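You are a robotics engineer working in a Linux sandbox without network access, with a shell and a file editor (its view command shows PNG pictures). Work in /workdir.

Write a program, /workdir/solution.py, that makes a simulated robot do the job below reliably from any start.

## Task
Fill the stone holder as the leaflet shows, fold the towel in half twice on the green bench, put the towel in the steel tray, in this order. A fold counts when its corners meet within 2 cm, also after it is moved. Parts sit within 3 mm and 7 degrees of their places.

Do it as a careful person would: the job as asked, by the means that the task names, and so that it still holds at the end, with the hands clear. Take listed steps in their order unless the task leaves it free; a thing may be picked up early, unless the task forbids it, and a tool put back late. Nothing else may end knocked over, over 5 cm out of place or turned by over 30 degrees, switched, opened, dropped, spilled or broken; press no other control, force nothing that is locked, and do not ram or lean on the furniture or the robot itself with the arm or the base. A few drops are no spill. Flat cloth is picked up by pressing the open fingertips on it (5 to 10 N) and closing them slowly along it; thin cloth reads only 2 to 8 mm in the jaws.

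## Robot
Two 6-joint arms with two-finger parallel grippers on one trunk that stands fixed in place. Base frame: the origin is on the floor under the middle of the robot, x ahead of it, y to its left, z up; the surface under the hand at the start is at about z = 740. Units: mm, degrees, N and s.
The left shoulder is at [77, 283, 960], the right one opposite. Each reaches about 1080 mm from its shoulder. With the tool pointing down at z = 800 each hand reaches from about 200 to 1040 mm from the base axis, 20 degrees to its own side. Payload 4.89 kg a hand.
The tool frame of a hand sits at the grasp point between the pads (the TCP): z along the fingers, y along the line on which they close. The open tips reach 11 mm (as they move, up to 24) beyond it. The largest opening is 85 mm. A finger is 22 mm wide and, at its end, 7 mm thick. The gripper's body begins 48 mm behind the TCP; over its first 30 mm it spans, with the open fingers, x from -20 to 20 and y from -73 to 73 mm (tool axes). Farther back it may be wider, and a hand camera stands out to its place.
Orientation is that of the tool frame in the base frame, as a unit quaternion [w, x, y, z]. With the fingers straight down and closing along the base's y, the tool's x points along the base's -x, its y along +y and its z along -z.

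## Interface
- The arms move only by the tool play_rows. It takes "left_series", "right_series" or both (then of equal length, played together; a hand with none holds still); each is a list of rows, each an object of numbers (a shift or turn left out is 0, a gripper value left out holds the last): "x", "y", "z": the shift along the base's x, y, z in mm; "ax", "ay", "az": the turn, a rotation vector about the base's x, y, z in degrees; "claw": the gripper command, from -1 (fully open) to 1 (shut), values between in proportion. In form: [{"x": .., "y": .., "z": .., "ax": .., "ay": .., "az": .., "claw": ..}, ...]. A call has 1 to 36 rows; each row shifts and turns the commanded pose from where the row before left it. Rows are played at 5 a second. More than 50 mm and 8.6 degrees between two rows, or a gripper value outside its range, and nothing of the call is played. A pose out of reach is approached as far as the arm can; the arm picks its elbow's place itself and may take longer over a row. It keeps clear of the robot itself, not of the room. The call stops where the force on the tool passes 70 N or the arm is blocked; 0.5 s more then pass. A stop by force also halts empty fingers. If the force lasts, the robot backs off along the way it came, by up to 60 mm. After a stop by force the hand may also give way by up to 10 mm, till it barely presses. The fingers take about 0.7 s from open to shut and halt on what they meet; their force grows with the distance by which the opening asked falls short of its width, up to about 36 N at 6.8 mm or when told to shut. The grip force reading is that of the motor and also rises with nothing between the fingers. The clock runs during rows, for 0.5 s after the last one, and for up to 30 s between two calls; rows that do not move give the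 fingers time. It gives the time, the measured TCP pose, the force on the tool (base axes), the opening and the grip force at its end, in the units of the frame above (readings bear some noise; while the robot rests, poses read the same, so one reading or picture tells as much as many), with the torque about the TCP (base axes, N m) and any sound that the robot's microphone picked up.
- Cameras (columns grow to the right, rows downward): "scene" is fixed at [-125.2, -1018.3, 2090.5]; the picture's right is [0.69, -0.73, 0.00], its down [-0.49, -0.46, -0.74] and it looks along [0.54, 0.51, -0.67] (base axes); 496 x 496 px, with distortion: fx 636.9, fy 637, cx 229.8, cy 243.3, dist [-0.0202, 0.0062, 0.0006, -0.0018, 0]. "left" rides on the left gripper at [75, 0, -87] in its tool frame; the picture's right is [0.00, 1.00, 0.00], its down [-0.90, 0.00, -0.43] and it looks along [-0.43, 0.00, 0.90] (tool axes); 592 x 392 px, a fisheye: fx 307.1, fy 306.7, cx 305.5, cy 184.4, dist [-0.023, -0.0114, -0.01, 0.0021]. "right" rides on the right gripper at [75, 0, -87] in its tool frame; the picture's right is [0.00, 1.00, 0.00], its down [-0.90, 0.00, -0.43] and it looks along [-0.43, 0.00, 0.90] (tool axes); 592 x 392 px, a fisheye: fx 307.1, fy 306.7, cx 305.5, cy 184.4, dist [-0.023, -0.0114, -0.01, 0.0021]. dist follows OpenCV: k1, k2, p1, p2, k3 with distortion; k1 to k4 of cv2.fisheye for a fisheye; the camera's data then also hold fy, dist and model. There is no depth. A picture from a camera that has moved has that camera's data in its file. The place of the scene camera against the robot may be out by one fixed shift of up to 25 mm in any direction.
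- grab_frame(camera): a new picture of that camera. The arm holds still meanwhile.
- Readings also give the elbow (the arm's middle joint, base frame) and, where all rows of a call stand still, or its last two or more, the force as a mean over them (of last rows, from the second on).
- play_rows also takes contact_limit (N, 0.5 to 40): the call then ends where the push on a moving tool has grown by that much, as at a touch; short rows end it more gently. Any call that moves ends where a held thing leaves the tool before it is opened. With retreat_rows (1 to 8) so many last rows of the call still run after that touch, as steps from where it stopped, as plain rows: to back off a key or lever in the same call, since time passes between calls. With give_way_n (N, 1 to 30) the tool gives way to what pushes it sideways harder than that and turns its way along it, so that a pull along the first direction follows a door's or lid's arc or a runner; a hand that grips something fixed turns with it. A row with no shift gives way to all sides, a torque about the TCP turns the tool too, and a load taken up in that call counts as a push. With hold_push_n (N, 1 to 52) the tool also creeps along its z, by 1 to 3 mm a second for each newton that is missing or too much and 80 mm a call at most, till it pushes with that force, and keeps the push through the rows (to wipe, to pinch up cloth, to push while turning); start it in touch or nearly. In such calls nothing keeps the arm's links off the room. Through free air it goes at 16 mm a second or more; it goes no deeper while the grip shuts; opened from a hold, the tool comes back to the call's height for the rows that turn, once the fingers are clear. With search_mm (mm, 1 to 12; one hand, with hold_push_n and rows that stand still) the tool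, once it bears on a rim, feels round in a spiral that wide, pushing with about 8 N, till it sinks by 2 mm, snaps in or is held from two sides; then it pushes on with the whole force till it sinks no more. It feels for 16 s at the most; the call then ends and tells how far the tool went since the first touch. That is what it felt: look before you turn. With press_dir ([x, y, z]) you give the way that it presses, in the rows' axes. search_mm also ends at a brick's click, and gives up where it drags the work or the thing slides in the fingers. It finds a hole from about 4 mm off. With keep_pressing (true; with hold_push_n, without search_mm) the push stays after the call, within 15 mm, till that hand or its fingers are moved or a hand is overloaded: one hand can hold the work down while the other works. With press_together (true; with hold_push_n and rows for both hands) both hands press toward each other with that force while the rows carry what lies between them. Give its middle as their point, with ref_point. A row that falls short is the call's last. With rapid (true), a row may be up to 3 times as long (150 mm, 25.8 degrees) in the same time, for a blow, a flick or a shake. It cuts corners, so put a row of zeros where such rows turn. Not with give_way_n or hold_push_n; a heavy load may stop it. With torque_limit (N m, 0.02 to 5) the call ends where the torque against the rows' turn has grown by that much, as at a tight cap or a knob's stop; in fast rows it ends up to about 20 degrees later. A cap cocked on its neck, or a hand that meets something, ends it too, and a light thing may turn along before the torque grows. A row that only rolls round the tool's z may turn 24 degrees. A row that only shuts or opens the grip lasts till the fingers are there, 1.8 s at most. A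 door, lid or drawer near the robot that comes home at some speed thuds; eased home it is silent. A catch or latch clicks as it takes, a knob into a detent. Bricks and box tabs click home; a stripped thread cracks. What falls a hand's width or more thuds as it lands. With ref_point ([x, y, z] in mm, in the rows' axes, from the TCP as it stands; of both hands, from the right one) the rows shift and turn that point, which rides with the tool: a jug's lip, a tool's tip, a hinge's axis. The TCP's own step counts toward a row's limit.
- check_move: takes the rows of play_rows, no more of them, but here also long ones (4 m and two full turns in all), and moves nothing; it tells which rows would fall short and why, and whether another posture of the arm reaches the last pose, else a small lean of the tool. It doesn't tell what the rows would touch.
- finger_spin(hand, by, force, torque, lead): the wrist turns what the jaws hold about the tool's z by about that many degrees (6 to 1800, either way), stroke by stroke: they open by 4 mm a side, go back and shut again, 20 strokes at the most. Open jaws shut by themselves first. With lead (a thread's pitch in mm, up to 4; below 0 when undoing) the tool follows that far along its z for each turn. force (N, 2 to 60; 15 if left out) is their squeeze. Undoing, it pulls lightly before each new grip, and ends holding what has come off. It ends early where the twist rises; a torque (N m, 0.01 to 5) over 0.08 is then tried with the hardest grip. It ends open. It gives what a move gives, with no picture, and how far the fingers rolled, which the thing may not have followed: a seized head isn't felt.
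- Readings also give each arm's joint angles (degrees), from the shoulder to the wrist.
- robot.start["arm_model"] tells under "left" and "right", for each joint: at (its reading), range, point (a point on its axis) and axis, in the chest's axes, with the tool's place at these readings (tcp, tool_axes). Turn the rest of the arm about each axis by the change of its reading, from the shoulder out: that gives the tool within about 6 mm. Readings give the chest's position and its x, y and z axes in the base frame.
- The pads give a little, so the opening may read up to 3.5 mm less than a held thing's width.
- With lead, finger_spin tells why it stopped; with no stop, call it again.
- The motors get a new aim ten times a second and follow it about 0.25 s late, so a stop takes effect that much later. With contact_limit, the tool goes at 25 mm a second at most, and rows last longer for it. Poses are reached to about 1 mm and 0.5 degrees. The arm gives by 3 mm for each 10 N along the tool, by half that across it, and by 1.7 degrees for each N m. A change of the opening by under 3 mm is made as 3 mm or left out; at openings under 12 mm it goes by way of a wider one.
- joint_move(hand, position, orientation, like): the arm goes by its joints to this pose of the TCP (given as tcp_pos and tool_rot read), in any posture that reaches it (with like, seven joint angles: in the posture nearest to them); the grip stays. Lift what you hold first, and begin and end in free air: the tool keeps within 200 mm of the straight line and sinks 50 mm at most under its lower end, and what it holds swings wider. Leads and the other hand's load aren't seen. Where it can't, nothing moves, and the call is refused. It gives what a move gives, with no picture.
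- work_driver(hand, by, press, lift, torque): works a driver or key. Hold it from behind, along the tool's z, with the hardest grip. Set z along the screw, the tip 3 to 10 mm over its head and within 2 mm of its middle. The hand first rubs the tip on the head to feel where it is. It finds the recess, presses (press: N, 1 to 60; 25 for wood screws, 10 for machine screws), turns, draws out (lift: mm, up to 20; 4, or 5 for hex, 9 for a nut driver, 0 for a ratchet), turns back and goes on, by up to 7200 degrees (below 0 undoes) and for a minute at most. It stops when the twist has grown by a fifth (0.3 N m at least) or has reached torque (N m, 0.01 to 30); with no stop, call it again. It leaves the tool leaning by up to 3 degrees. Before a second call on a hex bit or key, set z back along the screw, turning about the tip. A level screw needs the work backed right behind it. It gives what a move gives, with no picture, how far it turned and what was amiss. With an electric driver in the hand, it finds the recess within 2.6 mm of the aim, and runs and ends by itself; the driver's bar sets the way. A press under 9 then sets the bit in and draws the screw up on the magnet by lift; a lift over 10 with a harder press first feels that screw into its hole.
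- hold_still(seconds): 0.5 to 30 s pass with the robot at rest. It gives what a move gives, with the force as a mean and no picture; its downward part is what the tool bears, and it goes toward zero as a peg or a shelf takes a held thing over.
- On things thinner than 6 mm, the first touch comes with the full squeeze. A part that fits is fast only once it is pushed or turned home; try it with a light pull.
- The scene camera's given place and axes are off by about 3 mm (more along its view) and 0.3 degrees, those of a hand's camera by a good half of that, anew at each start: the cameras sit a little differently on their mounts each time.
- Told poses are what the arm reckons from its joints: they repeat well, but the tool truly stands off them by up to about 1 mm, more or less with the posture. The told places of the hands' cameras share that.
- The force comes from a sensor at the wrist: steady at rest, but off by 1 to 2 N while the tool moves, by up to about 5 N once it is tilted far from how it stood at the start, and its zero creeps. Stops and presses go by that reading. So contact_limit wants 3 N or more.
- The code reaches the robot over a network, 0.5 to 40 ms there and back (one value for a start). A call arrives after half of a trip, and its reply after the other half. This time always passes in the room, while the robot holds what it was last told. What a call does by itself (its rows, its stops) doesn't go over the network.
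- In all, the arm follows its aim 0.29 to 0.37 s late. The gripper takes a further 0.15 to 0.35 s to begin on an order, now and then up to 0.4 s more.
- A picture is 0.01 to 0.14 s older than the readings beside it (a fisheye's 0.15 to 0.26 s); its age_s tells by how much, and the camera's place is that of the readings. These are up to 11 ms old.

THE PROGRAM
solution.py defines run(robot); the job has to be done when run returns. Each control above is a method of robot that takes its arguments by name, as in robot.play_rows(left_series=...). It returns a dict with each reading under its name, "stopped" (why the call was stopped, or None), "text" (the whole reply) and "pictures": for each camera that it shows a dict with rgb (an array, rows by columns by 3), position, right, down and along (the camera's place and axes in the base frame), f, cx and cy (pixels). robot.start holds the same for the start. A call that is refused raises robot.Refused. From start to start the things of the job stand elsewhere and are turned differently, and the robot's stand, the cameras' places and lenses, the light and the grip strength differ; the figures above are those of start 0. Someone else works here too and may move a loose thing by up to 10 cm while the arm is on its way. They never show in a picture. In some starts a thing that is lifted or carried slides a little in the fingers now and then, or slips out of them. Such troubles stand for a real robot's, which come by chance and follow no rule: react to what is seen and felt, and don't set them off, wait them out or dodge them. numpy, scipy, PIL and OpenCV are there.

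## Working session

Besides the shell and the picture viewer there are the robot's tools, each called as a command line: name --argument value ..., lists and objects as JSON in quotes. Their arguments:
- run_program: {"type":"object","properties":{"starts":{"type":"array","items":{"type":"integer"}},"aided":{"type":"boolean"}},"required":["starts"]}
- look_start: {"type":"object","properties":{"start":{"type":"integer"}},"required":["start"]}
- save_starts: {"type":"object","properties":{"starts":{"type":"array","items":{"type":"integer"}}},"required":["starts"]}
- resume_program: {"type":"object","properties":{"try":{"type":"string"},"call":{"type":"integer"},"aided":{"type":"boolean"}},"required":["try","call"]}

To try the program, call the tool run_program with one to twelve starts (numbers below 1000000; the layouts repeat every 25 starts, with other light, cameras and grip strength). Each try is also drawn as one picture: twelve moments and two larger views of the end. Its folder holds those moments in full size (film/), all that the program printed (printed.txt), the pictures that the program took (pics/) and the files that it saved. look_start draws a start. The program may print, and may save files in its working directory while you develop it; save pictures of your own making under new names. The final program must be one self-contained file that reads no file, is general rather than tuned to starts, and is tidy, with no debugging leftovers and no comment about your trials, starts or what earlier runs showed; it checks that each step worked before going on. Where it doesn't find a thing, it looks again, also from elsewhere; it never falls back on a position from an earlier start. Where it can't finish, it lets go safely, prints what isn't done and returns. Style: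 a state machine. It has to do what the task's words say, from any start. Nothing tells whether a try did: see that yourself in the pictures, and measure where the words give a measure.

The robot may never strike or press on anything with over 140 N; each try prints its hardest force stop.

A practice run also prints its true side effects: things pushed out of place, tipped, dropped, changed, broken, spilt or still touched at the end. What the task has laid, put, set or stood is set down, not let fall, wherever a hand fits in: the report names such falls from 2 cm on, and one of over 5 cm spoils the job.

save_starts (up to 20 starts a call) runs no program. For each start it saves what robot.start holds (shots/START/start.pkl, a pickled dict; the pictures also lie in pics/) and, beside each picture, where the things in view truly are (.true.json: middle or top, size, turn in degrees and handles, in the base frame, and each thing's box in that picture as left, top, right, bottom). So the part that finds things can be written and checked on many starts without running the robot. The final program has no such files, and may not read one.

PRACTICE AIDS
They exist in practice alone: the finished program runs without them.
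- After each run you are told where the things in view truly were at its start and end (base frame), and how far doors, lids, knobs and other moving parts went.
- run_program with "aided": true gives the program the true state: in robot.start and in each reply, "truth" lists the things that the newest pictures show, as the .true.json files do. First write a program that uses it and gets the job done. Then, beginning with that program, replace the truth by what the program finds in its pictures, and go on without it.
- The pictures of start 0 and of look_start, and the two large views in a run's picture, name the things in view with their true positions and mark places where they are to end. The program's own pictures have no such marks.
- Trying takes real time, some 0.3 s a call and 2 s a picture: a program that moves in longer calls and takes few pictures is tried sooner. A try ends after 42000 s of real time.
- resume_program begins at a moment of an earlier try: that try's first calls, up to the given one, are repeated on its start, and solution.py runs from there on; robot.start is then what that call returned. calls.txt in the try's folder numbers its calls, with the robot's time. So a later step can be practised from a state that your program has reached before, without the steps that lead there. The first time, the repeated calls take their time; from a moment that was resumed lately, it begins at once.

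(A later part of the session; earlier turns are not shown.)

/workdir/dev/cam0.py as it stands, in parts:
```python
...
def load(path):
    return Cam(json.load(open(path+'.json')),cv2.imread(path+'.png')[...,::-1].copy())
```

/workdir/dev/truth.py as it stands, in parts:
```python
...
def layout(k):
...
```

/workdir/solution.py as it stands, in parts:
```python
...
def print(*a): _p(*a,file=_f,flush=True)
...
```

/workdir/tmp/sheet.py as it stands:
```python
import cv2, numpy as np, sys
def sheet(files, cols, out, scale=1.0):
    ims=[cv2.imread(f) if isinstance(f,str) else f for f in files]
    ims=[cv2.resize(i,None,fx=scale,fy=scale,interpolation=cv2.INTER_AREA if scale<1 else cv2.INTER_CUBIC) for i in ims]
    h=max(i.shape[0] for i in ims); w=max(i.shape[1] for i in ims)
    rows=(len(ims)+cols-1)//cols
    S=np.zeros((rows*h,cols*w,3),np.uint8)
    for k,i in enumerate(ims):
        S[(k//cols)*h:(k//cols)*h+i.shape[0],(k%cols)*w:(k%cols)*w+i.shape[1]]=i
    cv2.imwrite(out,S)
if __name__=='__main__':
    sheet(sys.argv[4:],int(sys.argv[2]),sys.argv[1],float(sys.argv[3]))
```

```bash
cd /workdir; cat src/a_base.py src/b1_view.py src/c_arms.py dev/lib.py
```

```text
"""Fill the stone holder, fold the towel twice and lay it in the steel tray.

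The job runs as a state machine (class Job). Every state looks with the hand cameras, acts, checks
the outcome and names the state that follows. Units: mm, degrees, N; poses are in the base frame.
"""
import math
import time
from dataclasses import dataclass

import cv2
import numpy as np
from scipy.ndimage import gaussian_filter1d
from scipy.optimize import least_squares
from scipy.spatial.transform import Rotation

# ---------------------------------------------------------------- the things of the job

BENCH = 740.0                                   # height of the bench top
HOLDER_TOP = 768.0
HOLDER_SIZE = (175.4, 274.2)
POCKET_DEPTH = 20.0
POCKET_PLAY = 2.0
TOWEL_SIZE = (360.0, 318.0)
TRAY_SIDE = 235.0
TRAY_RIM = 762.0


@dataclass(frozen=True)
class Part:
    name: str
    colour: str
    length: float                               # along the pocket
    width: float                                # across it, between the jaws
    height: float
    pocket: tuple                               # middle of its pocket, in the holder's axes
    round: bool = False


PARTS = (                                       # in the leaflet's order
    Part("coarse water stone", "blue", 150, 26, 50, (0.0, 110.25)),
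    Part("medium water stone", "red", 140, 22, 50, (0.0, 62.25)),
    Part("fine water stone", "yellow", 130, 18, 50, (0.0, 18.25)),
    Part("leather strop", "brown", 150, 15, 46, (0.0, -23.7)),
    Part("long slip stone", "white", 75, 14, 44, (37.3, -63.75)),
    Part("short slip stone", "green", 50, 16, 44, (-50.0, -63.8)),
    Part("rubbing stone", "black", 34, 24, 55, (-58.0, -107.7)),
    Part("polishing bar", "pink", 26, 28, 60, (-1.7, -107.7)),
    Part("honing oil flask", "orange", 34, 34, 100, (56.3, -107.7), True),
)


class Trouble(Exception):
    """A step did not work as planned."""


# ---------------------------------------------------------------- geometry

SIDE = {"left": 1, "right": -1}
UP = np.array([0.0, 0.0, 1.0])


def heading(angle):
    """The level unit vector at this angle from the base's x."""
    return np.array([math.cos(math.radians(angle)), math.sin(math.radians(angle)), 0.0])


def bearing(vector):
    return math.degrees(math.atan2(vector[1], vector[0]))


def wrap(angle, period=360.0):
    return (angle + period / 2) % period - period / 2


def at_height(point, z):
    return np.array([point[0], point[1], z], float)


def turn(vector):
    return Rotation.from_rotvec(vector, degrees=True).as_matrix()


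def turn_between(start, end):
    return Rotation.from_matrix(end @ start.T).as_rotvec(degrees=True)


def lean(toward, angle):
    """The turn that tips an upright tool's wrist toward a bearing."""
    return turn(angle * np.cross(UP, heading(toward)))


def down(camera, tilt=0.0):
    """Fingers down, the camera on the side of this bearing, the wrist tipped that way by tilt."""
    return lean(camera, tilt) @ np.column_stack([heading(camera), heading(camera - 90), -UP])


def tip_reach(opening):
    """How far the fingertips stand beyond the TCP."""
    return float(np.interp(opening, [0, 17, 30, 43, 64, 85], [24.3, 24.2, 23.3, 21.8, 17.8, 11]))


def arm_foot(hand):
    return np.array([60.0, 420.0 * SIDE[hand], 960.0])


def room_to_spare(hand, position, axes):
    """How far a pose lies inside the arm's reach (mm) or its joints' ranges (degrees)."""
    side, along = SIDE[hand], axes[:, 2]
    wrist = position - 242 * along - arm_foot(hand)
    swing = bearing(wrist) + side * math.degrees(math.asin(min(1, 134 / np.hypot(*wrist[:2]))))
    ahead, across = heading(swing), heading(swing + 90)
    link = np.cross(along, across)
    link /= np.linalg.norm(link)
    out, up = (wrist - 100 * link) @ ahead, (wrist - 100 * link)[2]
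    span = math.hypot(out, up)
    elbow = math.acos(np.clip((span ** 2 - 425 ** 2 - 392 ** 2) / (2 * 425 * 392), -1, 1))
    shoulder = math.atan2(out, up) - math.atan2(392 * math.sin(elbow), 425 + 392 * math.cos(elbow))
    pitch = math.degrees(shoulder + elbow - math.atan2(link @ ahead, link[2])) + 90
    roll = math.degrees(math.atan2(side * along @ np.cross(link, axes[:, 0]), -link @ axes[:, 0]))
    return min(817 - span, 2 * (273 - pitch), 2 * (175 - abs(roll)))


def within_reach(hand, tips, axes, spare=20):
    """The pose with the shut fingertips here, leaning toward the arm's foot as far as it must."""
    toward = bearing(arm_foot(hand) - tips)
    for angle in range(0, 46, 2):
        leaning = lean(toward, angle) @ axes
        position = tips - tip_reach(0) * leaning[:, 2]
        if room_to_spare(hand, position, leaning) >= spare:
            break
    return position, leaning


# ---------------------------------------------------------------- pictures

def box_corners(low, high):
    return np.array([[x, y, z] for x in (low[0], high[0]) for y in (low[1], high[1])
                     for z in (low[2], high[2])], float)


class View:
    """A hand camera's picture. mount: shift (mm) and turn (degrees) of the camera, in its own axes."""

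    def __init__(self, picture, tool, opening, mount):
        self.rgb = np.asarray(picture["rgb"], np.float32)
        self.told_place = np.array(picture["position"], float)
        u, _, vt = np.linalg.svd(np.column_stack([picture[k] for k in ("right", "down", "along")]))
        self.told_axes = u @ vt
        self.focal = np.array([picture["f"], picture["fy"]])
        self.middle = np.array([picture["cx"], picture["cy"]])
        self.dist = list(picture["dist"])
        self.tool, self.opening = tool, opening
        self.remount(mount)
        self.free = self.not_gripper()

    def remount(self, mount):
        self.place = self.told_place + self.told_axes @ mount[:3]
        self.axes = self.told_axes @ turn(mount[3:])

    def bend(self, angle):
        return angle * np.polyval(self.dist[::-1] + [1], angle ** 2)

    def project(self, points):
        local = (np.asarray(points, float) - self.place) @ self.axes
        off_axis = np.hypot(local[..., :1], local[..., 1:2]) + 1e-9
        angle = np.minimum(np.arctan2(off_axis, local[..., 2:]), 1.45)
        return self.middle + self.focal * self.bend(angle) * local[..., :2] / off_axis

    def sample(self, image, pixels):
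        pixels = np.asarray(pixels, np.float32)
        return cv2.remap(image, pixels[..., 0], pixels[..., 1], cv2.INTER_LINEAR)

    def cover(self, corners, grow=0):
        """The pixels that a convex body with these corners covers."""
        share = np.linspace(0, 1, 9)[:, None, None, None]
        pixels = self.project(corners[:, None] * share + corners[None] * (1 - share)).reshape(-1, 2)
        mask = np.zeros(self.rgb.shape[:2], np.uint8)
        cv2.fillConvexPoly(mask, cv2.convexHull(np.round(pixels * 16).astype(np.int32)), 1, shift=4)
        return cv2.dilate(mask, np.ones((2 * grow + 1,) * 2, np.uint8)) > 0

    def not_gripper(self):
        """Where the picture shows the room: inside the lens's circle and clear of the hand."""
        rows, columns = np.indices(self.rgb.shape[:2])
        free = np.hypot(columns - self.middle[0], rows - self.middle[1]) < 0.96 * self.focal[0]
        free &= np.pad(np.ones((rows.shape[0] - 4, rows.shape[1] - 4), bool), 2)
        gap, tip = self.opening / 2, tip_reach(self.opening)
        bodies = [box_corners((-20, -40, -75), (20, 40, -46))]
        for s in (-1, 1):
            knuckle = box_corners((-19, s * (gap + 1), tip - 56), (19, s * (gap + 25), tip - 39))
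            bodies += [box_corners((-11.5, s * gap, tip - 40), (11.5, s * (gap + 8), tip)),
                       np.vstack([box_corners((-9, s * gap, tip - 40), (9, s * (gap + 15), tip - 22)), knuckle]),
                       np.vstack([knuckle, box_corners((-19, s * 10, -80), (19, s * (58 + gap / 3), -55))])]
        for corners in bodies:
            free &= ~self.cover(self.tool[0] + corners @ self.tool[1].T, grow=4)
        return free


# ---------------------------------------------------------------- the arms

class Arms:
    """Moves the hands to poses (position, axes) and takes their pictures."""

    def __init__(self, robot):
        self.robot = robot
        self.reading = robot.start
        self.aim = {hand: self.pose(hand) for hand in SIDE}
        self.mount = {hand: np.zeros(6) for hand in SIDE}
        self.rested = True

    def pose(self, hand):
        w, x, y, z = self.reading[hand + "_tool_rot"]
        return np.array(self.reading[hand + "_tcp_pos"]), Rotation.from_quat([x, y, z, w]).as_matrix()

    def opening(self, hand):
        return self.reading[hand + "_width"]

    @staticmethod
    def row(shift=(0, 0, 0), rotation=(0, 0, 0), opening=None):
        row = dict(zip(("x", "y", "z", "ax", "ay", "az"), map(float, (*shift, *rotation))))
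        if opening is not None:
            row["claw"] = float(np.interp(opening, [0, 8.1, 20.7, 42.9, 64, 85], [1, .8, .5, 0, -.5, -1]))
        return row

    def play(self, rows, **options):
        """Play each hand's rows in one call; return why it was stopped, if it was."""
        series = {hand + "_series": some for hand, some in rows.items()}
        self.reading = self.robot.play_rows(**series, **options)
        self.rested = False
        stopped = self.reading["stopped"]
        short = "out of reach" in self.reading["text"]
        for hand, some in rows.items():
            position, axes = self.aim[hand]
            for row in some:
                position = position + [row[k] for k in "xyz"]
                axes = turn([row[k] for k in ("ax", "ay", "az")]) @ axes
            astray = stopped or short or "hold_push_n" in options
            self.aim[hand] = self.pose(hand) if astray else (position, axes)
        log("play", {h: (self.pose(h)[0], self.opening(h), self.reading[h + "_contact_force"]) for h in rows}, len(some), options, (stopped or "")[:90], "SHORT" * short, self.reading["time"])  #DBG
        if short and not stopped:
            raise Trouble("a pose is out of the arm's reach")
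        return stopped

    def follow(self, ways, step=45.0, swing=8.0, opening=None, **options):
        """Lead the hands together through their poses; return why they were stopped, if they were."""
        rows = {hand: [] for hand in ways}
        last = {hand: self.aim[hand] for hand in ways}
        for poses in zip(*ways.values()):
            legs = {hand: (pose[0] - last[hand][0], turn_between(last[hand][1], pose[1]))
                    for hand, pose in zip(ways, poses)}
            last = dict(zip(ways, poses))
            count = math.ceil(max(max(np.linalg.norm(shift) / step, np.linalg.norm(rotation) / swing, 1)
                                  for shift, rotation in legs.values()))
            for hand, (shift, rotation) in legs.items():
                rows[hand] += [self.row(shift / count, rotation / count, opening)] * count
        for first in range(0, len(rows[hand]), 36):
            stopped = self.play({hand: some[first:first + 36] for hand, some in rows.items()}, **options)
            if stopped:
                return stopped
        return None

    def move(self, hand, *poses, **options):
        return self.follow({hand: poses}, **options)

    def shifted(self, hand, shift):
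        return self.aim[hand][0] + shift, self.aim[hand][1]

    def jaws(self, hands, *openings, **options):
        """Set the openings one after the other and give the fingers time."""
        rows = [self.row(opening=opening) for opening in openings] + [self.row()] * 2
        return self.play({hand: rows for hand in hands}, **options)

    def rest(self):
        if not self.rested:
            self.reading = self.robot.hold_still(seconds=0.5)
            self.rested = True

    def settle(self, hand, position, axes, within=0.3):
        """Bring the hand's reading, not just its aim, to the pose."""
        for _ in range(4):
            self.rest()
            here, held = self.pose(hand)
            shift, rotation = position - here, turn_between(held, axes)
            if np.linalg.norm(shift) < within and np.linalg.norm(rotation) < within * 0.7:
                break
            self.move(hand, (self.aim[hand][0] + shift, turn(rotation) @ self.aim[hand][1]), step=20)

    def look(self, hand):
        self.rest()
        picture = self.robot.grab_frame(camera=hand)
        self.truth = picture.get("truth")  #DBG
        note_view(hand, self.pose(hand), self.opening(hand), self.truth)  #DBG
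        return View(picture["pictures"][hand], self.pose(hand), self.opening(hand), self.mount[hand])


import sys,json,glob,os,pickle,numpy as np,cv2
sys.path.insert(0,'/workdir'); from dev.truth import layout
def log(*a,**k): pass
def note_view(*a): pass
for f in sorted(glob.glob('/workdir/src/[a-z]*.py')): exec(compile(open(f).read(),f,'exec'))
CAMAX=np.array([[0,1,0],[-.9025,0,-.4307],[-.4307,0,.9025]]).T
def loadview(path,opening=85,mount=np.zeros(6),tool=None):
    d=json.load(open(path+'.json')); d['rgb']=cv2.imread(path+'.png')[...,::-1]
    if tool is None:
        u,_,vt=np.linalg.svd(np.column_stack([d[k] for k in('right','down','along')])@CAMAX.T); R=u@vt; tool=(np.array(d['position'])-R@[75,0,-87],R)
    return View(d,tool,opening,mount)
def save(path,imgs,cols=3,scale=1):
    imgs=[cv2.resize(np.clip(i if i.ndim==3 else np.dstack([i]*3),0,255).astype(np.uint8),None,fx=scale,fy=scale,interpolation=cv2.INTER_AREA if scale<1 else cv2.INTER_CUBIC) for i in imgs]
    H=max(i.shape[0] for i in imgs);W=max(i.shape[1] for i in imgs); o=np.zeros((-(-len(imgs)//cols)*H,cols*W,3),np.uint8)
    for k,i in enumerate(imgs): o[k//cols*H:k//cols*H+i.shape[0],k%cols*W:k%cols*W+i.shape[1]]=i
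    cv2.imwrite(path,o[...,::-1])
def outline(img,mask,c=(255,0,255)):
    img=img.copy(); m=mask.astype(np.uint8); img[cv2.dilate(m,np.ones((2,2)))!=m]=c; return img
```

```bash
cd /workdir; cat dev/exp_head.py dev/exp_r.py dev/ba1.py dev/mock.py dev/truth.py
```

```text
import numpy as np, time, math
from scipy.spatial.transform import Rotation as Rot

_f=open('log.txt','w')
_p=print
def print(*a): _p(*a,file=_f,flush=True)
def q2R(q): return Rot.from_quat([q[1],q[2],q[3],q[0]]).as_matrix()
DOWN=np.array([[-1.,0,0],[0,1,0],[0,0,-1]])
def rot(v): return Rot.from_rotvec(v,degrees=True).as_matrix()
def tool(yaw=0,tilt=0):
    return rot([0,0,yaw])@rot([0,-tilt,0])@DOWN
def claw(w): return float(np.interp(w,[0,8.1,20.7,42.9,64,85],[1,.8,.5,0,-.5,-1]))
def tip(w): return float(np.interp(w,[0,17,30,43,64,85],[24.3,24.2,23.3,21.8,17.8,11]))
class X:
    def __init__(s,robot):
        s.robot=robot; s.r=robot.start; s.cmd={h:s.pose(h) for h in('left','right')}
    def pose(s,h): return np.array(s.r[h+'_tcp_pos']),q2R(s.r[h+'_tool_rot'])
    def say(s,h,tag=''):
        r=s.r; p,R=s.pose(h)
        print(tag,h[0],p,Rot.from_matrix(R@DOWN.T).as_rotvec(degrees=True).round(1),'w',r[h+'_width'],'g',r[h+'_grip_force'],'F',r[h+'_contact_force'],(r['stopped'] or '')[:70],'t',r['time'])
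    def play(s,tag='',**k):
        s.r=s.robot.play_rows(**k)
        for h in('left','right'):
            if h+'_series' in k:
                if tag: s.say(h,tag)
                p,R=s.cmd[h]
                for r in k[h+'_series']:
                    p=p+[r.get(a,0) for a in 'xyz']; R=rot([r.get(a,0) for a in('ax','ay','az')])@R
                off=np.linalg.norm(p-s.pose(h)[0])
                if off>8 and not s.r['stopped'] and 'hold_push_n' not in k: print('SHORT',h,off.round(),p.round(),s.r['text'][:250])
                s.cmd[h]=s.pose(h) if s.r['stopped'] or 'hold_push_n' in k or off>8 else (p,R)
        return s.r
    def path(s,ways,step=45,turn=8,tag='go',w=None,**k):
        rows={h:[] for h in ways}; cur={h:s.cmd[h] for h in ways}
        for i in range(len(next(iter(ways.values())))):
            D={}
            for h in ways:
                p,R=ways[h][i]; p=np.array(p,float); assert p[2]>750 or p[0]<630,p; D[h]=(p-cur[h][0],Rot.from_matrix(R@cur[h][1].T).as_rotvec(degrees=True)); cur[h]=(p,R)
            n=max(max(1,math.ceil(np.linalg.norm(d)/step),math.ceil(np.linalg.norm(v)/turn)) for d,v in D.values())
            for h,(d,v) in D.items():
                r=dict(zip(('x','y','z','ax','ay','az'),map(float,np.r_[d,v]/n)))
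                if w is not None: r['claw']=claw(w)
                rows[h]+=[dict(r) for _ in range(n)]
        N=len(next(iter(rows.values())))
        for a in range(0,N,36):
            s.play(tag if a+36>=N else '',**{h+'_series':rows[h][a:a+36] for h in rows},**k)
            if s.r['stopped']: print('STOP',s.r['stopped'][:150]); break
        return s.r
    def go(s,h,p,R=None,**k): return s.path({h:[(p,s.cmd[h][1] if R is None else R)]},**k)
    def pic(s,c,wait=0.6):
        time.sleep(wait); return s.robot.grab_frame(camera=c)
    def towel(s,tag='',c='scene'):
        r=s.pic(c)
        for t in r.get('truth',[]):
            if t['name']=='towel':
                print('TOWEL',tag,{k:(np.array(v).astype(int).tolist() if isinstance(v,list) else v) for k,v in t.items() if k not in('name','box','corners')}); return t
def reach(h,p,R):
    s=1 if h=='left' else -1
    W=np.asarray(p,float)-242*R[:,2]-[60,420*s,960]
    rho=np.hypot(W[0],W[1]); phi=math.atan2(W[1],W[0])+s*math.asin(min(1,134/rho))
    u=np.array([math.cos(phi),math.sin(phi),0]); v=np.array([-u[1],u[0],0])
    a=np.cross(R[:,2],v); a/=np.linalg.norm(a); w=W-100*a
    return 817-np.hypot(w@u,w[2])
def low(R,w):
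    return R[:,2]*tip(w)-np.sign(R[2,0])*R[:,0]*11*(abs(R[2,0])>.05)
KEYS=[605.3]+[672.3, 624.1, 514.5, 622.4, 625.7, 618.6, 559.6]
def variant(robot): return int(np.argmin(np.abs(np.array(KEYS)-robot.start['left_tcp_pos'][0])))
def joints(h,p,R):
    s=1 if h=='left' else -1; z=R[:,2]
    W=np.asarray(p,float)-242*z-[60,420*s,960]
    phi=math.atan2(W[1],W[0])+s*math.asin(min(1,134/np.hypot(W[0],W[1])))
    u=np.array([math.cos(phi),math.sin(phi),0]); v=np.array([-u[1],u[0],0])
    a=np.cross(z,v); a/=np.linalg.norm(a); w=W-100*a; r=w@u
    q4=math.acos(np.clip((r*r+w[2]**2-425**2-392**2)/(2*425*392),-1,1))
    q2=math.atan2(r,w[2])-math.atan2(392*math.sin(q4),425+392*math.cos(q4))
    return np.degrees([-s*phi,q2,q4,q2+q4+math.pi/2-math.atan2(a@u,a[2]),math.pi/2+s*math.asin(z@v),math.atan2(-s*z@np.cross(-a,R[:,0]),-a@R[:,0])])
def thing(r,name): return next((t for t in r['truth'] if t['name']==name),None)
S={'left':1,'right':-1}; UP=np.array([0,0,1.])
def dv(a): return np.array([math.cos(math.radians(a)),math.sin(math.radians(a)),0])
def az(v): return math.degrees(math.atan2(v[1],v[0]))
def lean(a,t): return rot(t*np.cross(UP,dv(a)))
def cam(a): return tool(a-180)
def pinch(x,spec,w,force=6,last=0):
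    P={h:np.array(c,float)-low(R,w) for h,(c,R) in spec.items()}
    x.path({h:[(P[h]+[0,0,60],spec[h][1])] for h in spec},w=w,tag='')
    x.path({h:[(P[h]+[0,0,7],spec[h][1])] for h in spec},step=25,tag='')
    x.play('press',**{h+'_series':[{}]*6 for h in spec},hold_push_n=force,press_dir=[0,0,-1])
    ws=list(np.linspace(w,13,round((w-13)/7)+1))+[last]
    x.play('close',**{h+'_series':[dict(claw=claw(v)) for v in ws[1:]]+[{}]*2 for h in spec},hold_push_n=force,press_dir=[0,0,-1])
def fit(h,tipp,R):
    b=az(np.array([60,420*S[h],0])-tipp)
    for t in range(0,50,2):
        Q=lean(b,t)@R; p=tipp-Q[:,2]*24
        if reach(h,p,Q)>=20: break
    return p,Q
def fold1(x,C,f,cy,w=36,side=20,slope=1.2,tilt=20,hi=18,rel=10,step=20,wopen=30,out=22,rise=30,spread=4):
    M={'left':(C[0]+C[3])/2,'right':(C[1]+C[2])/2}
    u=M['left']-M['right']; u[2]=0; u/=np.linalg.norm(u); a=az(u)-90
    spec={h:(M[h]-S[h]*side*u,cam(a+90*S[h])) for h in S}
    x.path({h:[fit(h,spec[h][0]+[0,0,130],spec[h][1])] for h in S},tag='',w=w)
    pinch(x,spec,w); L=183-w/2; top=L+18
    m=(M['left']+M['right'])/2; half=np.linalg.norm(spec['left'][0]-spec['right'][0])/2+spread/2
    def way(h,c,z,k,t):
        b=a*(1-k)
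        return fit(h,np.array([c[0],c[1],741+z])+S[h]*half*dv(b+90),lean(b+180,t)@cam(b+90*S[h]))
    d=dv(180); end=np.array([f+70,cy,0]); c0=end-d*slope*(top-rel); m1=m+(c0-m)*.3
    x.path({h:[way(h,m,L*.6,0,0),way(h,m1,top+10,.5,hi*.5),way(h,c0,top+10,1,hi)] for h in S},step=25,turn=6,tag='hang')
    x.path({h:[way(h,c0+(end-c0)*k,top+(rel-top)*k,1,hi+(tilt-hi)*k) for k in(0,.33,.67,1)] for h in S},step=step,tag='laid')
    x.play('',**{h+'_series':[dict(claw=claw(wopen))]+[{}]*3 for h in S})
    x.path({h:[way(h,end+d*out,rel+rise,1,tilt),way(h,end+d*out,130,1,tilt*.5)] for h in S},step=25,tag='')
    return x.towel('end1','right')
def face(h,t,splay):
    return rot([0,-t,0])@rot([-S[h]*splay,0,0])@cam(90*S[h])
def tips(h,x,y,z,t,splay=0):
    R=face(h,t,splay); p=np.array([x,y,740+z],float)-24*R[:,2]
    if reach(h,p,R)<15: print('REACH',h,p.round(),round(reach(h,p,R)))
    return p,R
def shove(x,c,e,a0,turn,w=70,force=5,rate=5,tag='end2'):
    c=np.r_[c[:2],746.]; h='left'; R=cam(a0); shift=np.array(e[:2])-c[:2]
    P=c-low(R,w); x.go(h,P+[0,0,110],R,tag=''); x.go(h,P+[0,0,60],R,w=w,tag=''); x.go(h,P+[0,0,12],R,step=25,tag='')
    x.play('press',left_series=[{}]*6,hold_push_n=force,press_dir=[0,0,-1])
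    n=min(36,int(max(abs(turn)/rate,np.hypot(*shift)/10)))
    x.play('twist',left_series=[dict(az=turn*1.09/n,x=shift[0]/n,y=shift[1]/n)]*n,hold_push_n=force,press_dir=[0,0,-1])
    x.go(h,x.cmd[h][0]+[0,0,130],tag=''); return x.towel(tag,'left')
def fold2(x,C,f,cy,t=45,t1=-12,side=22,sp=20,pull=100,top=128,mid=80,zend=16,wo=20,step=20,short=3,out=25,lat=0):
    N=(C[0]+C[3])/2; F=(C[1]+C[2])/2; N[2]=F[2]=0; psi=az(F-N); u=dv(psi); v=dv(psi-90)
    Y={'left':side,'right':177-side}; dep={h:(f-7-(N+v*Y[h])[0])/u[0] for h in S}; D=np.mean(list(dep.values())); print('depth',dep,psi)
    def one(h,s,z,t,l,flat):
        R=rot([0,0,psi])@face(h,t,sp); d=u if flat else u*math.sin(math.radians(t))-UP*math.cos(math.radians(t))
        p=N+u*s+v*(Y[h]+l)+UP*(740+z)+d*(dep[h]-D)-24*R[:,2]
        if reach(h,p,R)<15: print('REACH',h,p.round(),round(reach(h,p,R)))
        return p,R
    def P(pts,l=0,flat=False,**k): return x.path({h:[one(h,a,b,c,l,flat) for a,b,c in pts] for h in S},**k)
    x.path({'right':[([560,N[1]-215,930],cam(270))],'left':[([640,N[1]+60,930],cam(130))]},tag='')
    P([(D-65,90,t*.7),(D-55,7,t)],w=44,tag='',flat=True)
    P([(D,7,t)],step=20,tag='in',flat=True)
    x.play('grip',**{h+'_series':[dict(claw=claw(w),x=.01) for w in(34,24,14,0)]+[{}]*3 for h in S})
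    P([(D-15,22,t),(D-pull+5,35,t)],step=20,tag='pull'); T=x.towel('pull2','left')
    Q=np.array(T['own_corners'],float); e=(Q[1]+Q[2])/2-N; xf=e@u-159; L=159-D
    P([(xf-L*.55,mid,t*.6),(xf,top,t*.15),(xf+L*.5,mid+10,t1*.6)],l=e@v,step=step,tag='fwd'); T=x.towel('f2','left'); x.pic('right',0)
    Q=np.array(T['own_corners'],float); e=(Q[1]+Q[2])/2-N; l=e@v+lat; xt=e@u-D-short
    P([(xt-20,zend+25,t1),(xt,zend,t1)],l=l,step=step,tag='end')
    P([(xt,zend+2,t1)],l=l,w=wo,tag=''); x.play('',**{h+'_series':[{}]*2 for h in S})
    P([(xt+out,zend+20,t1*.5),(xt+out,60,0),(xt-20,120,10)],l=l,step=15,tag='')
    return x.towel('end2','left')
def drag(x,t,T,b,w=40,force=7,p=14,q=14,high=50,step=15,stop=86,last=0,tl=15,ax=90):
    Q=np.array(t['corners'],float); F=np.array(t['own_corners']).mean(0)
    C=Q[np.argmax(np.linalg.norm(Q-F,axis=1))]; a=az(C-F); c=C+p*dv(a+132)+q*dv(a-138); c[2]=745
    R=cam(a+ax); h="left"
    x.go(h,c+[0,0,130],R,tag='',w=w); pinch(x,{h:(c,R)},w,force,last)
    e=T+dv(b)*stop
    def way(p,z,t): return fit(h,np.array([p[0],p[1],741+z]),lean(b+180,t)@cam(b+ax))
    x.path({h:[way(c+dv(a)*20,high*.75,0),way(c+dv(a)*70,high,0),way(T,high,tl*.5),way(e-dv(b)*40,high*.8,tl),way(e,18,tl)]},step=step,tag=''); x.towel('down3','left')
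    x.play('',left_series=[dict(claw=claw(26))]+[{}]*3)
    x.path({h:[way(e,70,tl)]},step=20,tag='')
    x.go(h,T+[-20,0,170],tool(0,25),tag=''); return x.towel('end3','left')
import sys; sys.path[:0]=['dev','tmp']
from cam0 import *; from sheet import sheet
from scipy.optimize import least_squares
from scipy.ndimage import gaussian_filter1d
cams=[load(f'runs/005_start2/pics/{n}_right') for n in ['003','007','010','013','017','021','024','028','031','035','039','042','081','084']]
# u along x, v along y, about the holder's middle
P0=np.array([[0,111.2,151.5,27.5],[0,63,141.5,23.5],[0,18.8,131.5,19.5],[0,-23.5,151.5,16.5],[37.5,-63.5,76.5,15.5],[-50,-63.5,51.5,17.5],[-58,-108.2,35.5,25.5],[-2,-108.2,27.5,29.5],[56.5,-108.2,35.5,35.5],[0,0,177,276]],float)
def samples(P,N):
    pts=[];nor=[]
    for i,(u,v,a,b) in enumerate(P):
        sg=-1 if i==9 else 1
        if i==8:
            t=np.linspace(0,2*np.pi,24,endpoint=False); n=np.c_[np.cos(t),np.sin(t)]
            pts.append([u,v]+n*(a+b)/4); nor.append(n); continue
        na,nb=N[i]
        for s in(-1,1):
            t=np.linspace(-1,1,na)*(a/2-3); pts.append(np.c_[u+t,np.full(na,v+s*b/2)]); nor.append(np.tile([0,s*sg],(na,1)))
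            t=np.linspace(-1,1,nb)*(b/2-3); pts.append(np.c_[np.full(nb,u+s*a/2),v+t]); nor.append(np.tile([s*sg,0],(nb,1)))
    return np.vstack(pts),np.vstack(nor).astype(float)
N=[(max(3,int(a/5)),max(3,int(b/4))) for u,v,a,b in P0]
def world(h,q):
    c,s=np.cos(h[2]),np.sin(h[2]); return np.c_[h[0]+c*q[:,0]-s*q[:,1],h[1]+s*q[:,0]+c*q[:,1],np.full(len(q),h[3])]
def measure(c,h,P,m,R):
    q,n=samples(P,N); t=n[:,::-1]*[1,-1]
    a=c.proj(world(h,q),m[:3],m[3:]); ta=c.proj(world(h,q+t),m[:3],m[3:])-a; na=c.proj(world(h,q+n),m[:3],m[3:])-a
    ta/=np.linalg.norm(ta,axis=1)[:,None]; nn=ta[:,::-1]*[1,-1]; nn*=np.sign((nn*na).sum(1))[:,None]
    s=np.arange(-R-3,R+3.01,0.25); img=c.rgb.astype(np.float32); prof=0
    for k in(-1,0,1):
        g=(a[:,None]+s[None,:,None]*nn[:,None]+k*ta[:,None]).astype(np.float32)
        prof=prof+cv2.remap(img,g[...,0],g[...,1],cv2.INTER_CUBIC)/3
    G=gaussian_filter1d(prof[...,0],2.5,axis=1,order=1)*4
    j=G[:,12:-12].argmax(1)+12; i=np.arange(len(j))
    d=(G[i,j-1]-G[i,j+1])/(2*(G[i,j-1]-2*G[i,j]+G[i,j+1])-1e-9)
    out=prof[i,np.minimum(j+10,len(s)-1)]; inn=prof[i,j-10]
    ok=(G[i,j]>5)&(np.abs(d)<.6)&(out[:,0]>1.25*out[:,2])&(out[:,0]>60)&(a[:,0]>8)&(a[:,0]<584)&(a[:,1]>8)&(a[:,1]<384)
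    return ok,a+nn*(s[j]+d*.25)[:,None],nn
h=np.array([895.5,-314.5,0,767.]); m=np.zeros(6); P=P0.copy(); E=np.zeros((len(cams),3)); bias=0
for it,R in enumerate([6,4,2.5,2,1.5]):
    M=[measure(c,h,P,m,R) for c in cams]
    def unpack(x): return x[:4],x[4:10]*[1,1,1,.01,.01,.01],x[10:50].reshape(10,4),x[50:-1].reshape(-1,3),x[-1]
    def res(x):
        h,m,P,E,b=unpack(x); W=world(h,samples(P,N)[0]); r=[]
        for c,(ok,a,nn),e in zip(cams,M,E): r.append((((c.proj(W+e,m[:3],m[3:])-a)*nn).sum(1)+b)[ok]/0.3)
        return np.concatenate(r+[x[4:7]/2,x[7:10]/.3,P[9,:2]*100,(P-P0).ravel()/(3 if it>1 else .1),E.ravel()/.1,[P[8,2]-P[8,3]]])
    x=np.r_[h,m/[1,1,1,.01,.01,.01],P.ravel(),E.ravel(),bias]
    o=least_squares(res,x,loss='cauchy',f_scale=1.5 if it>1 else 5); h,m,P,E,bias=unpack(o.x)
    print(it,h.round(3),m[:3].round(2),np.degrees(m[3:]).round(3),np.median(np.abs(o.fun))*.3,bias,[k[0].sum() for k in M])
print(P.round(2)); print(E.round(2))
"""kinematic dry run of solution.py (catches python errors): python3 dev/mock.py"""
import sys,pickle,runpy,numpy as np,time,os
from scipy.spatial.transform import Rotation as Rot
sys.path.insert(0,'/workdir'); from dev.truth import layout
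time.sleep=lambda s:None
class Robot:
    class Refused(Exception): pass
    def __init__(s,k=6):
        s.start=pickle.load(open(f'/workdir/shots/{k}/start.pkl','rb')); s.T=[dict(v,name=n) for n,v in layout(k).items()]; s.start['truth']=s.T; s.r=dict(s.start,stopped=None,text='')
    def play_rows(s,**k):
        r=dict(s.r)
        for h in('left','right'):
            rows=k.get(h+'_series')
            if rows is None: continue
            assert 1<=len(rows)<=36
            p=np.array(r[h+'_tcp_pos']); q=r[h+'_tool_rot']; R=Rot.from_quat([*q[1:],q[0]])
            for w in rows:
                d=np.array([w.get(a,0) for a in 'xyz']); v=np.array([w.get(a,0) for a in('ax','ay','az')])
                assert np.linalg.norm(d)<=50 and np.linalg.norm(v)<=8.6 and abs(w.get('claw',0))<=1,w
                p=p+d; R=Rot.from_rotvec(v,degrees=True)*R
            q=R.as_quat(); r[h+'_tcp_pos']=list(p); r[h+'_tool_rot']=[q[3],*q[:3]]; n=len(rows)
        r['time']=r['time']+n*.2+.5; s.r=r; return r
    def grab_frame(s,camera): return dict(pictures={camera:s.start['pictures'][camera]},truth=s.T)
    def check_move(s,**k): return dict(text='every row is in reach')
os.chdir('/workdir/tmp'); R=Robot(); runpy.run_path('/workdir/solution.py')['run'](R); sys.stdout.write(f"mock ok t={R.r['time']:.0f}\n")
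import json,glob,numpy as np,os
def layout(k):
    T={}
    for s in range(k%25,200,25):
        for c in('scene','left','right'):
            f=f'/workdir/shots/{s}/pics/000_{c}.true.json'
            if os.path.exists(f):
                for t in json.load(open(f))['things']: T.setdefault(t['name'],t)
    return T
```

View /workdir/start0/pics/000_scene.png

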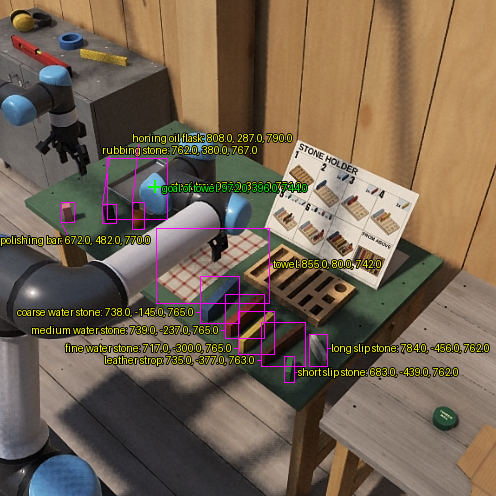

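```bash
cd /workdir; sed -n '/^def run/,$p' solution.py; sed -n '/^def run/,$p' runs/028_start6/solution.py; cat shots/0/pics/000_scene.true.json | head -c 1500; python3 - <<E
from dev.truth import layout
import numpy as np
for k in range(25):
    T=layout(k); print(k,' '.join(f"{n.split()[0][:4]}({t['middle'][0]:.0f},{t['middle'][1]:.0f},{t.get('yaw',0):.0f})" for n,t in T.items() if 'middle' in t and n!='towel'))
E
```

```text
def run(robot):
    x=X(robot); t=x.towel('end2','left'); T=np.array([934,474,744.]); b=67
    v=dict(ax=132,p=11,q=8,w=36,high=60,stop=92); print(v)
    drag(x,t,T,b,**v)
def run(robot):
    x=X(robot); t=x.towel('start'); C=np.array(t['own_corners']); f,cy=640,130; tray=thing(robot.start,'cloth tray')
    v=[dict(),dict(high=58,w=30,inset=17),dict(ax=180,inset=20,w=30),dict(high=70)][variant(robot)%4]
    print(v); t=fold1(x,C,f,cy); C=np.array(t['own_corners'],float)
    x.go('right',[560,-150,950],cam(250),tag='')
    c=np.mean(t['corners'],0); t=shove(x,c,[f+159-28,cy-30],180,90,tag='end1'); C=np.array(t['own_corners'],float)
    t=fold2(x,C,f,cy); x.go('right',[560,-200,950],cam(200),tag='')
    T=np.array(tray['top']); b=tray['yaw']+135; c=np.mean(t['corners'],0); F=np.mean(t['own_corners'],0)
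    t=shove(x,c,T-dv(b)*295,245,(b-az(c-F)+90)%360-450,rate=6)
    drag(x,t,T,b,**v)
{"time_s": 0.0, "things": [{"name": "coarse water stone", "centre": [738.0, -145.0, 765.0], "size": [26.0, 150.0, 50.0], "yaw": -81.0, "tilt": 0, "foot_top_z": [740.0, 790.0], "box": [200, 276, 239, 323]}, {"name": "medium water stone", "centre": [739.0, -237.0, 765.0], "size": [22.0, 140.0, 50.0], "yaw": -88.0, "tilt": 0, "foot_top_z": [740.0, 790.0], "box": [225, 294, 264, 338]}, {"name": "fine water stone", "centre": [717.0, -300.0, 765.0], "size": [18.0, 130.0, 50.0], "yaw": -88.0, "tilt": 0, "foot_top_z": [740.0, 790.0], "box": [238, 311, 274, 354]}, {"name": "leather strop", "centre": [735.0, -377.0, 763.0], "size": [15.0, 150.0, 46.0], "yaw": -94.0, "tilt": 0, "foot_top_z": [740.0, 786.0], "box": [261, 322, 305, 366]}, {"name": "long slip stone", "centre": [784.0, -456.0, 762.0], "size": [14.0, 75.0, 44.0], "yaw": -27.0, "tilt": 0, "foot_top_z": [740.0, 784.0], "box": [309, 334, 327, 366]}, {"name": "short slip stone", "centre": [683.0, -439.0, 762.0], "size": [16.0, 50.0, 44.0], "yaw": 120.0, "tilt": 0, "foot_top_z": [740.0, 784.0], "box": [284, 356, 294, 382]}, {"name": "rubbing stone", "centre": [762.0, 380.0, 767.0], "size": [24.0, 34.0, 55.0], "yaw": 61.0, "tilt": 0, "foot_top_z": [740.0, 795.0], "box": [102, 204, 116, 223]}, {"name": "polishing bar", "centre": [672.0, 482.0, 770.0], "size": [28.0, 26.0, 60.0], "yaw": -26.0, "tilt": 0, "foot_top_z": [740.0, 800.0], "box": [61, 202, 74, 222]}, {"name": "honing oil flask", "centre": [808.0, 287.0, 790.0], "size": [30 
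1 
2 
3 
4 
5 
6 
7 
8 
9 
10 
11 
12 
13 
14 
15 
16 
17 
18 
19 
20 
21 
22 
23 
24 
```

```bash
cd /workdir; python3 - <<E
from dev.truth import layout
import numpy as np
for k in range(25):
    T=layout(k); print(k,' '.join(f"{n[:2]}({t['centre'][0]:.0f},{t['centre'][1]:.0f},{(t.get('yaw',0)+180)%180-90:.0f})" for n,t in T.items() if 'size' in t and n not in('towel',) and 'centre' in t))
print({n:(t.get('size'),list(t)) for n,t in layout(0).items()})
E
grep -n '"' shots/0/pics/000_right.json | head -3; python3 -c "
import pickle;s=pickle.load(open('/workdir/shots/0/start.pkl','rb'));print(s['text'][:600])"
```

```text
0 co(738,-145,9) me(739,-237,2) fi(717,-300,2) le(735,-377,-4) lo(784,-456,63) sh(683,-439,30) ru(762,380,-29) po(672,482,64) ho(808,287,15) st(972,396,0)
1 co(699,-141,-19) me(661,-208,2) fi(740,-306,-73) le(617,-401,-73) lo(680,-445,85) sh(845,-464,-66) ru(778,635,-21) po(684,283,36) ho(613,435,58) st(902,448,12)
2 co(680,-268,22) me(714,-161,8) fi(757,-530,-10) le(710,-374,-10) lo(744,-470,-2) sh(659,-465,-35) ru(697,347,85) po(688,529,-3) ho(641,316,39) st(869,341,9)
3 co(711,-235,4) me(721,-298,2) fi(722,-398,-18) le(604,-446,78) lo(659,-162,-29) sh(664,-475,-82) ru(624,239,-89) po(672,301,-48) ho(695,488,-85) st(913,381,21)
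4 co(689,-250,-33) me(698,-341,6) fi(772,-561,5) le(708,-472,1) lo(650,-526,-37) sh(716,-391,-7) ru(607,386,-30) po(724,458,39) ho(733,316,-73) st(911,319,13)
5 co(751,-141,-3) me(757,-87,0) fi(673,-278,-79) le(827,-266,-85) lo(656,-399,-67) sh(739,-393,24) ru(681,460,-60) po(739,308,-49) ho(734,519,-16) st(916,452,8)
6 co(720,-101,5) me(722,-172,-16) fi(773,-241,11) le(753,-305,-10) lo(829,-379,-34) sh(682,-367,-38) ru(699,555,67) po(706,342,19) ho(745,397,-14) st(934,474,22)
7 co(749,-143,42) me(677,-258,-5) fi(687,-397,20) le(712,-327,-3) lo(722,-475,-13) sh(884,-447,30) ru(619,397,26) po(621,481,-7) ho(617,270,-83) st(813,446,-27)
8 co(703,-232,-16) me(682,-317,-4) fi(714,-371,5) le(706,-433,16) lo(681,-506,20) sh(790,-531,-42) ru(666,399,7) po(675,282,-41) ho(685,495,-64) st(877,324,-13)
9 co(713,-118,3) me(693,-272,1) fi(794,-236,88) le(675,-326,-9) lo(802,-458,-61) sh(656,-405,-39) ru(692,378,-24) po(641,458,-3) ho(732,297,-45)
10 co(675,-160,11) me(702,-96,-3) fi(691,-464,13) le(683,-358,-9) lo(685,-271,81) sh(746,-269,-77) ru(765,475,19) po(741,613,-16) ho(746,388,-54)
11 co(695,-218,20) me(707,-350,12) fi(696,-551,29) le(706,-420,15) lo(819,-538,-9) sh(594,-471,79) ru(678,388,12) po(666,293,57) ho(697,502,76) st(915,361,-12)
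12 co(683,-138,-7) me(698,-210,16) fi(805,-450,-76) le(699,-318,8) lo(699,-384,-3) sh(660,-449,-81) ru(679,269,-25) po(692,349,-45) ho(653,444,35)
13 co(699,-311,-2) me(717,-401,-4) fi(754,-531,-79) le(700,-438,0) lo(661,-244,-1) sh(805,-553,85) ru(675,232,4) po(757,185,39) ho(644,493,-77) st(927,337,6)
14 co(714,-133,4) me(712,-60,-15) fi(705,-188,0) le(622,-294,81) lo(699,-297,-68) sh(794,-407,-18) ru(732,573,50) po(649,482,79) ho(645,368,55) st(914,455,-8)
15 co(728,-223,23) me(702,-391,7) fi(696,-510,-75) le(605,-388,89) lo(614,-522,-46) sh(828,-518,-25) ru(726,271,-44) po(626,218,-14) ho(712,398,24)
16 co(759,-146,2) me(727,-222,23) fi(718,-300,2) le(735,-437,-28) lo(727,-529,-7) sh(861,-508,-77) ru(697,264,25) po(683,368,27) ho(712,443,-49) st(907,396,6)
17 co(790,-184,28) me(774,-434,29) fi(675,-358,-83) le(734,-506,4) lo(776,-336,51) sh(687,-167,-83) ru(682,419,-68) po(797,554,-48) ho(737,256,88) st(919,339,-10)
18 co(700,-275,0) me(712,-322,3) fi(708,-383,2) le(738,-557,25) lo(712,-446,50) sh(757,-193,30) ru(628,192,73) po(688,299,-74) ho(643,459,-47) st(926,314,-23)
19 co(693,-316,26) me(695,-214,-15) fi(671,-457,-7) le(753,-557,-11) lo(778,-441,76) sh(663,-394,1) ru(733,378,28) po(698,191,-76) ho(634,433,81)
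20 co(691,-235,3) me(673,-317,2) fi(789,-334,89) le(720,-467,-62) lo(742,-169,15) sh(624,-447,-34) ru(732,283,-71) po(664,235,-4) ho(653,499,-2)
21 co(678,-173,11) me(671,-239,-5) fi(676,-288,4) le(689,-340,-4) lo(689,-420,15) sh(795,-425,-13) ru(657,259,20) po(721,274,-51) ho(671,355,54) st(906,462,17)
22 co(731,-271,-13) me(692,-343,2) fi(700,-387,0) le(690,-559,12) lo(694,-438,31) sh(647,-486,0) ru(663,213,34) po(634,296,-54) ho(590,476,-8) st(843,287,-5)
23 co(730,-57,-2) me(704,-177,-4) fi(914,-366,-21) le(678,-229,5) lo(675,-336,-29) sh(668,-276,8) ru(727,369,86) po(677,472,-8) ho(624,581,-38) st(886,551,-12)
24 co(745,-226,7) me(741,-305,-3) fi(723,-533,9) le(771,-436,38) lo(696,-355,-1) sh(745,-162,67) ru(675,264,27) po(733,218,62) ho(673,369,-54) st(933,391,31)
{'coarse water stone': ([26.0, 150.0, 50.0], ['name', 'centre', 'size', 'yaw', 'tilt', 'foot_top_z', 'box']), 'medium water stone': ([22.0, 140.0, 50.0], ['name', 'centre', 'size', 'yaw', 'tilt', 'foot_top_z', 'box']), 'fine water stone': ([18.0, 130.0, 50.0], ['name', 'centre', 'size', 'yaw', 'tilt', 'foot_top_z', 'box']), 'leather strop': ([15.0, 150.0, 46.0], ['name', 'centre', 'size', 'yaw', 'tilt', 'foot_top_z', 'box']), 'long slip stone': ([14.0, 75.0, 44.0], ['name', 'centre', 'size', 'yaw', 'tilt', 'foot_top_z', 'box']), 'short slip stone': ([16.0, 50.0, 44.0], ['name', 'centre', 'size', 'yaw', 'tilt', 'foot_top_z', 'box']), 'rubbing stone': ([24.0, 34.0, 55.0], ['name', 'centre', 'size', 'yaw', 'tilt', 'foot_top_z', 'box']), 'polishing bar': ([28.0, 26.0, 60.0], ['name', 'centre', 'size', 'yaw', 'tilt', 'foot_top_z', 'box']), 'honing oil flask': ([34.0, 34.0, 100.0], ['name', 'centre', 'size', 'yaw', 'tilt', 'foot_top_z', 'box']), 'towel': (None, ['name', 'centre', 'corners', 'top_z', 'own_corners',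 'lies_open', 'box']), 'cloth tray': ([229.0, 229.0], ['name', 'top', 'size', 'yaw']), 'steel tray': ([235.0, 235.0, 22.0], ['name', 'centre', 'size', 'yaw', 'tilt', 'foot_top_z', 'box']), 'green bench': ([1180.0, 690.0], ['name', 'top', 'size', 'yaw'])}
1:{"position": [550.8, -201.4, 1157.5], "right": [0.0015, 1.0, -0.001], "down": [0.903, -0.0009, 0.4296], "along": [0.4296, -0.0016, -0.903], "f": 307.1, "cx": 305.5, "cy": 184.4, "fy": 306.7, "dist": [-0.023, -0.0114, -0.01, 0.0021], "model": "fisheye", "age_s": 0.186}
time: 0.0
left_tcp_pos: [657.4, 359.6, 1021.3]
left_tool_rot: [-0.001, 0.0, 1.0, 0.0]
left_contact_force: [0.0, 0.0, 0.0]
left_moment: [0.0, 0.0, 0.0]
left_width: 85.2
left_grip_force: 0.1
left_joint angles: [-7.1, 14.8, 0.0, 91.1, 105.8, 90.0, -7.1]
left_elbow: [169.2, 427.1, 1371.1]
right_tcp_pos: [625.2, -201.0, 1070.4]
right_tool_rot: [0.0, 0.0, 1.0, 0.0]
right_contact_force: [0.0, 0.0, 0.0]
right_moment: [0.0, 0.0, 0.0]
right_width: 85.2
right_grip_force: 0.0
right_joint angles: [8.4, 14.2, 0.0, 84.6, 98.7, 90.0, 8.5]
right_elbow: [162.0, -397.9, 1372.1]
chest position: [0.0, -0.1, 960.0]
```

```bash
cd /workdir; python3 tmp/sheet.py tmp/s.png 3 0.8 shots/{3,5,13,17,23,24}/pics/000_right.png runs/005_start2/pics/{003,021,042}_right.png; ls runs/005_start2/pics/*.png | wc -l; ls runs/005_start2/pics | grep png | tr '\n' ' '
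```

```text
23
000_left.png 000_right.png 000_scene.png 003_right.png 007_right.png 010_right.png 013_right.png 017_right.png 021_right.png 024_right.png 028_right.png 031_right.png 035_right.png 039_right.png 042_right.png 081_right.png 084_right.png 100_right.png 102_right.png 104_right.png 107_right.png 109_right.png 112_right.png 
```

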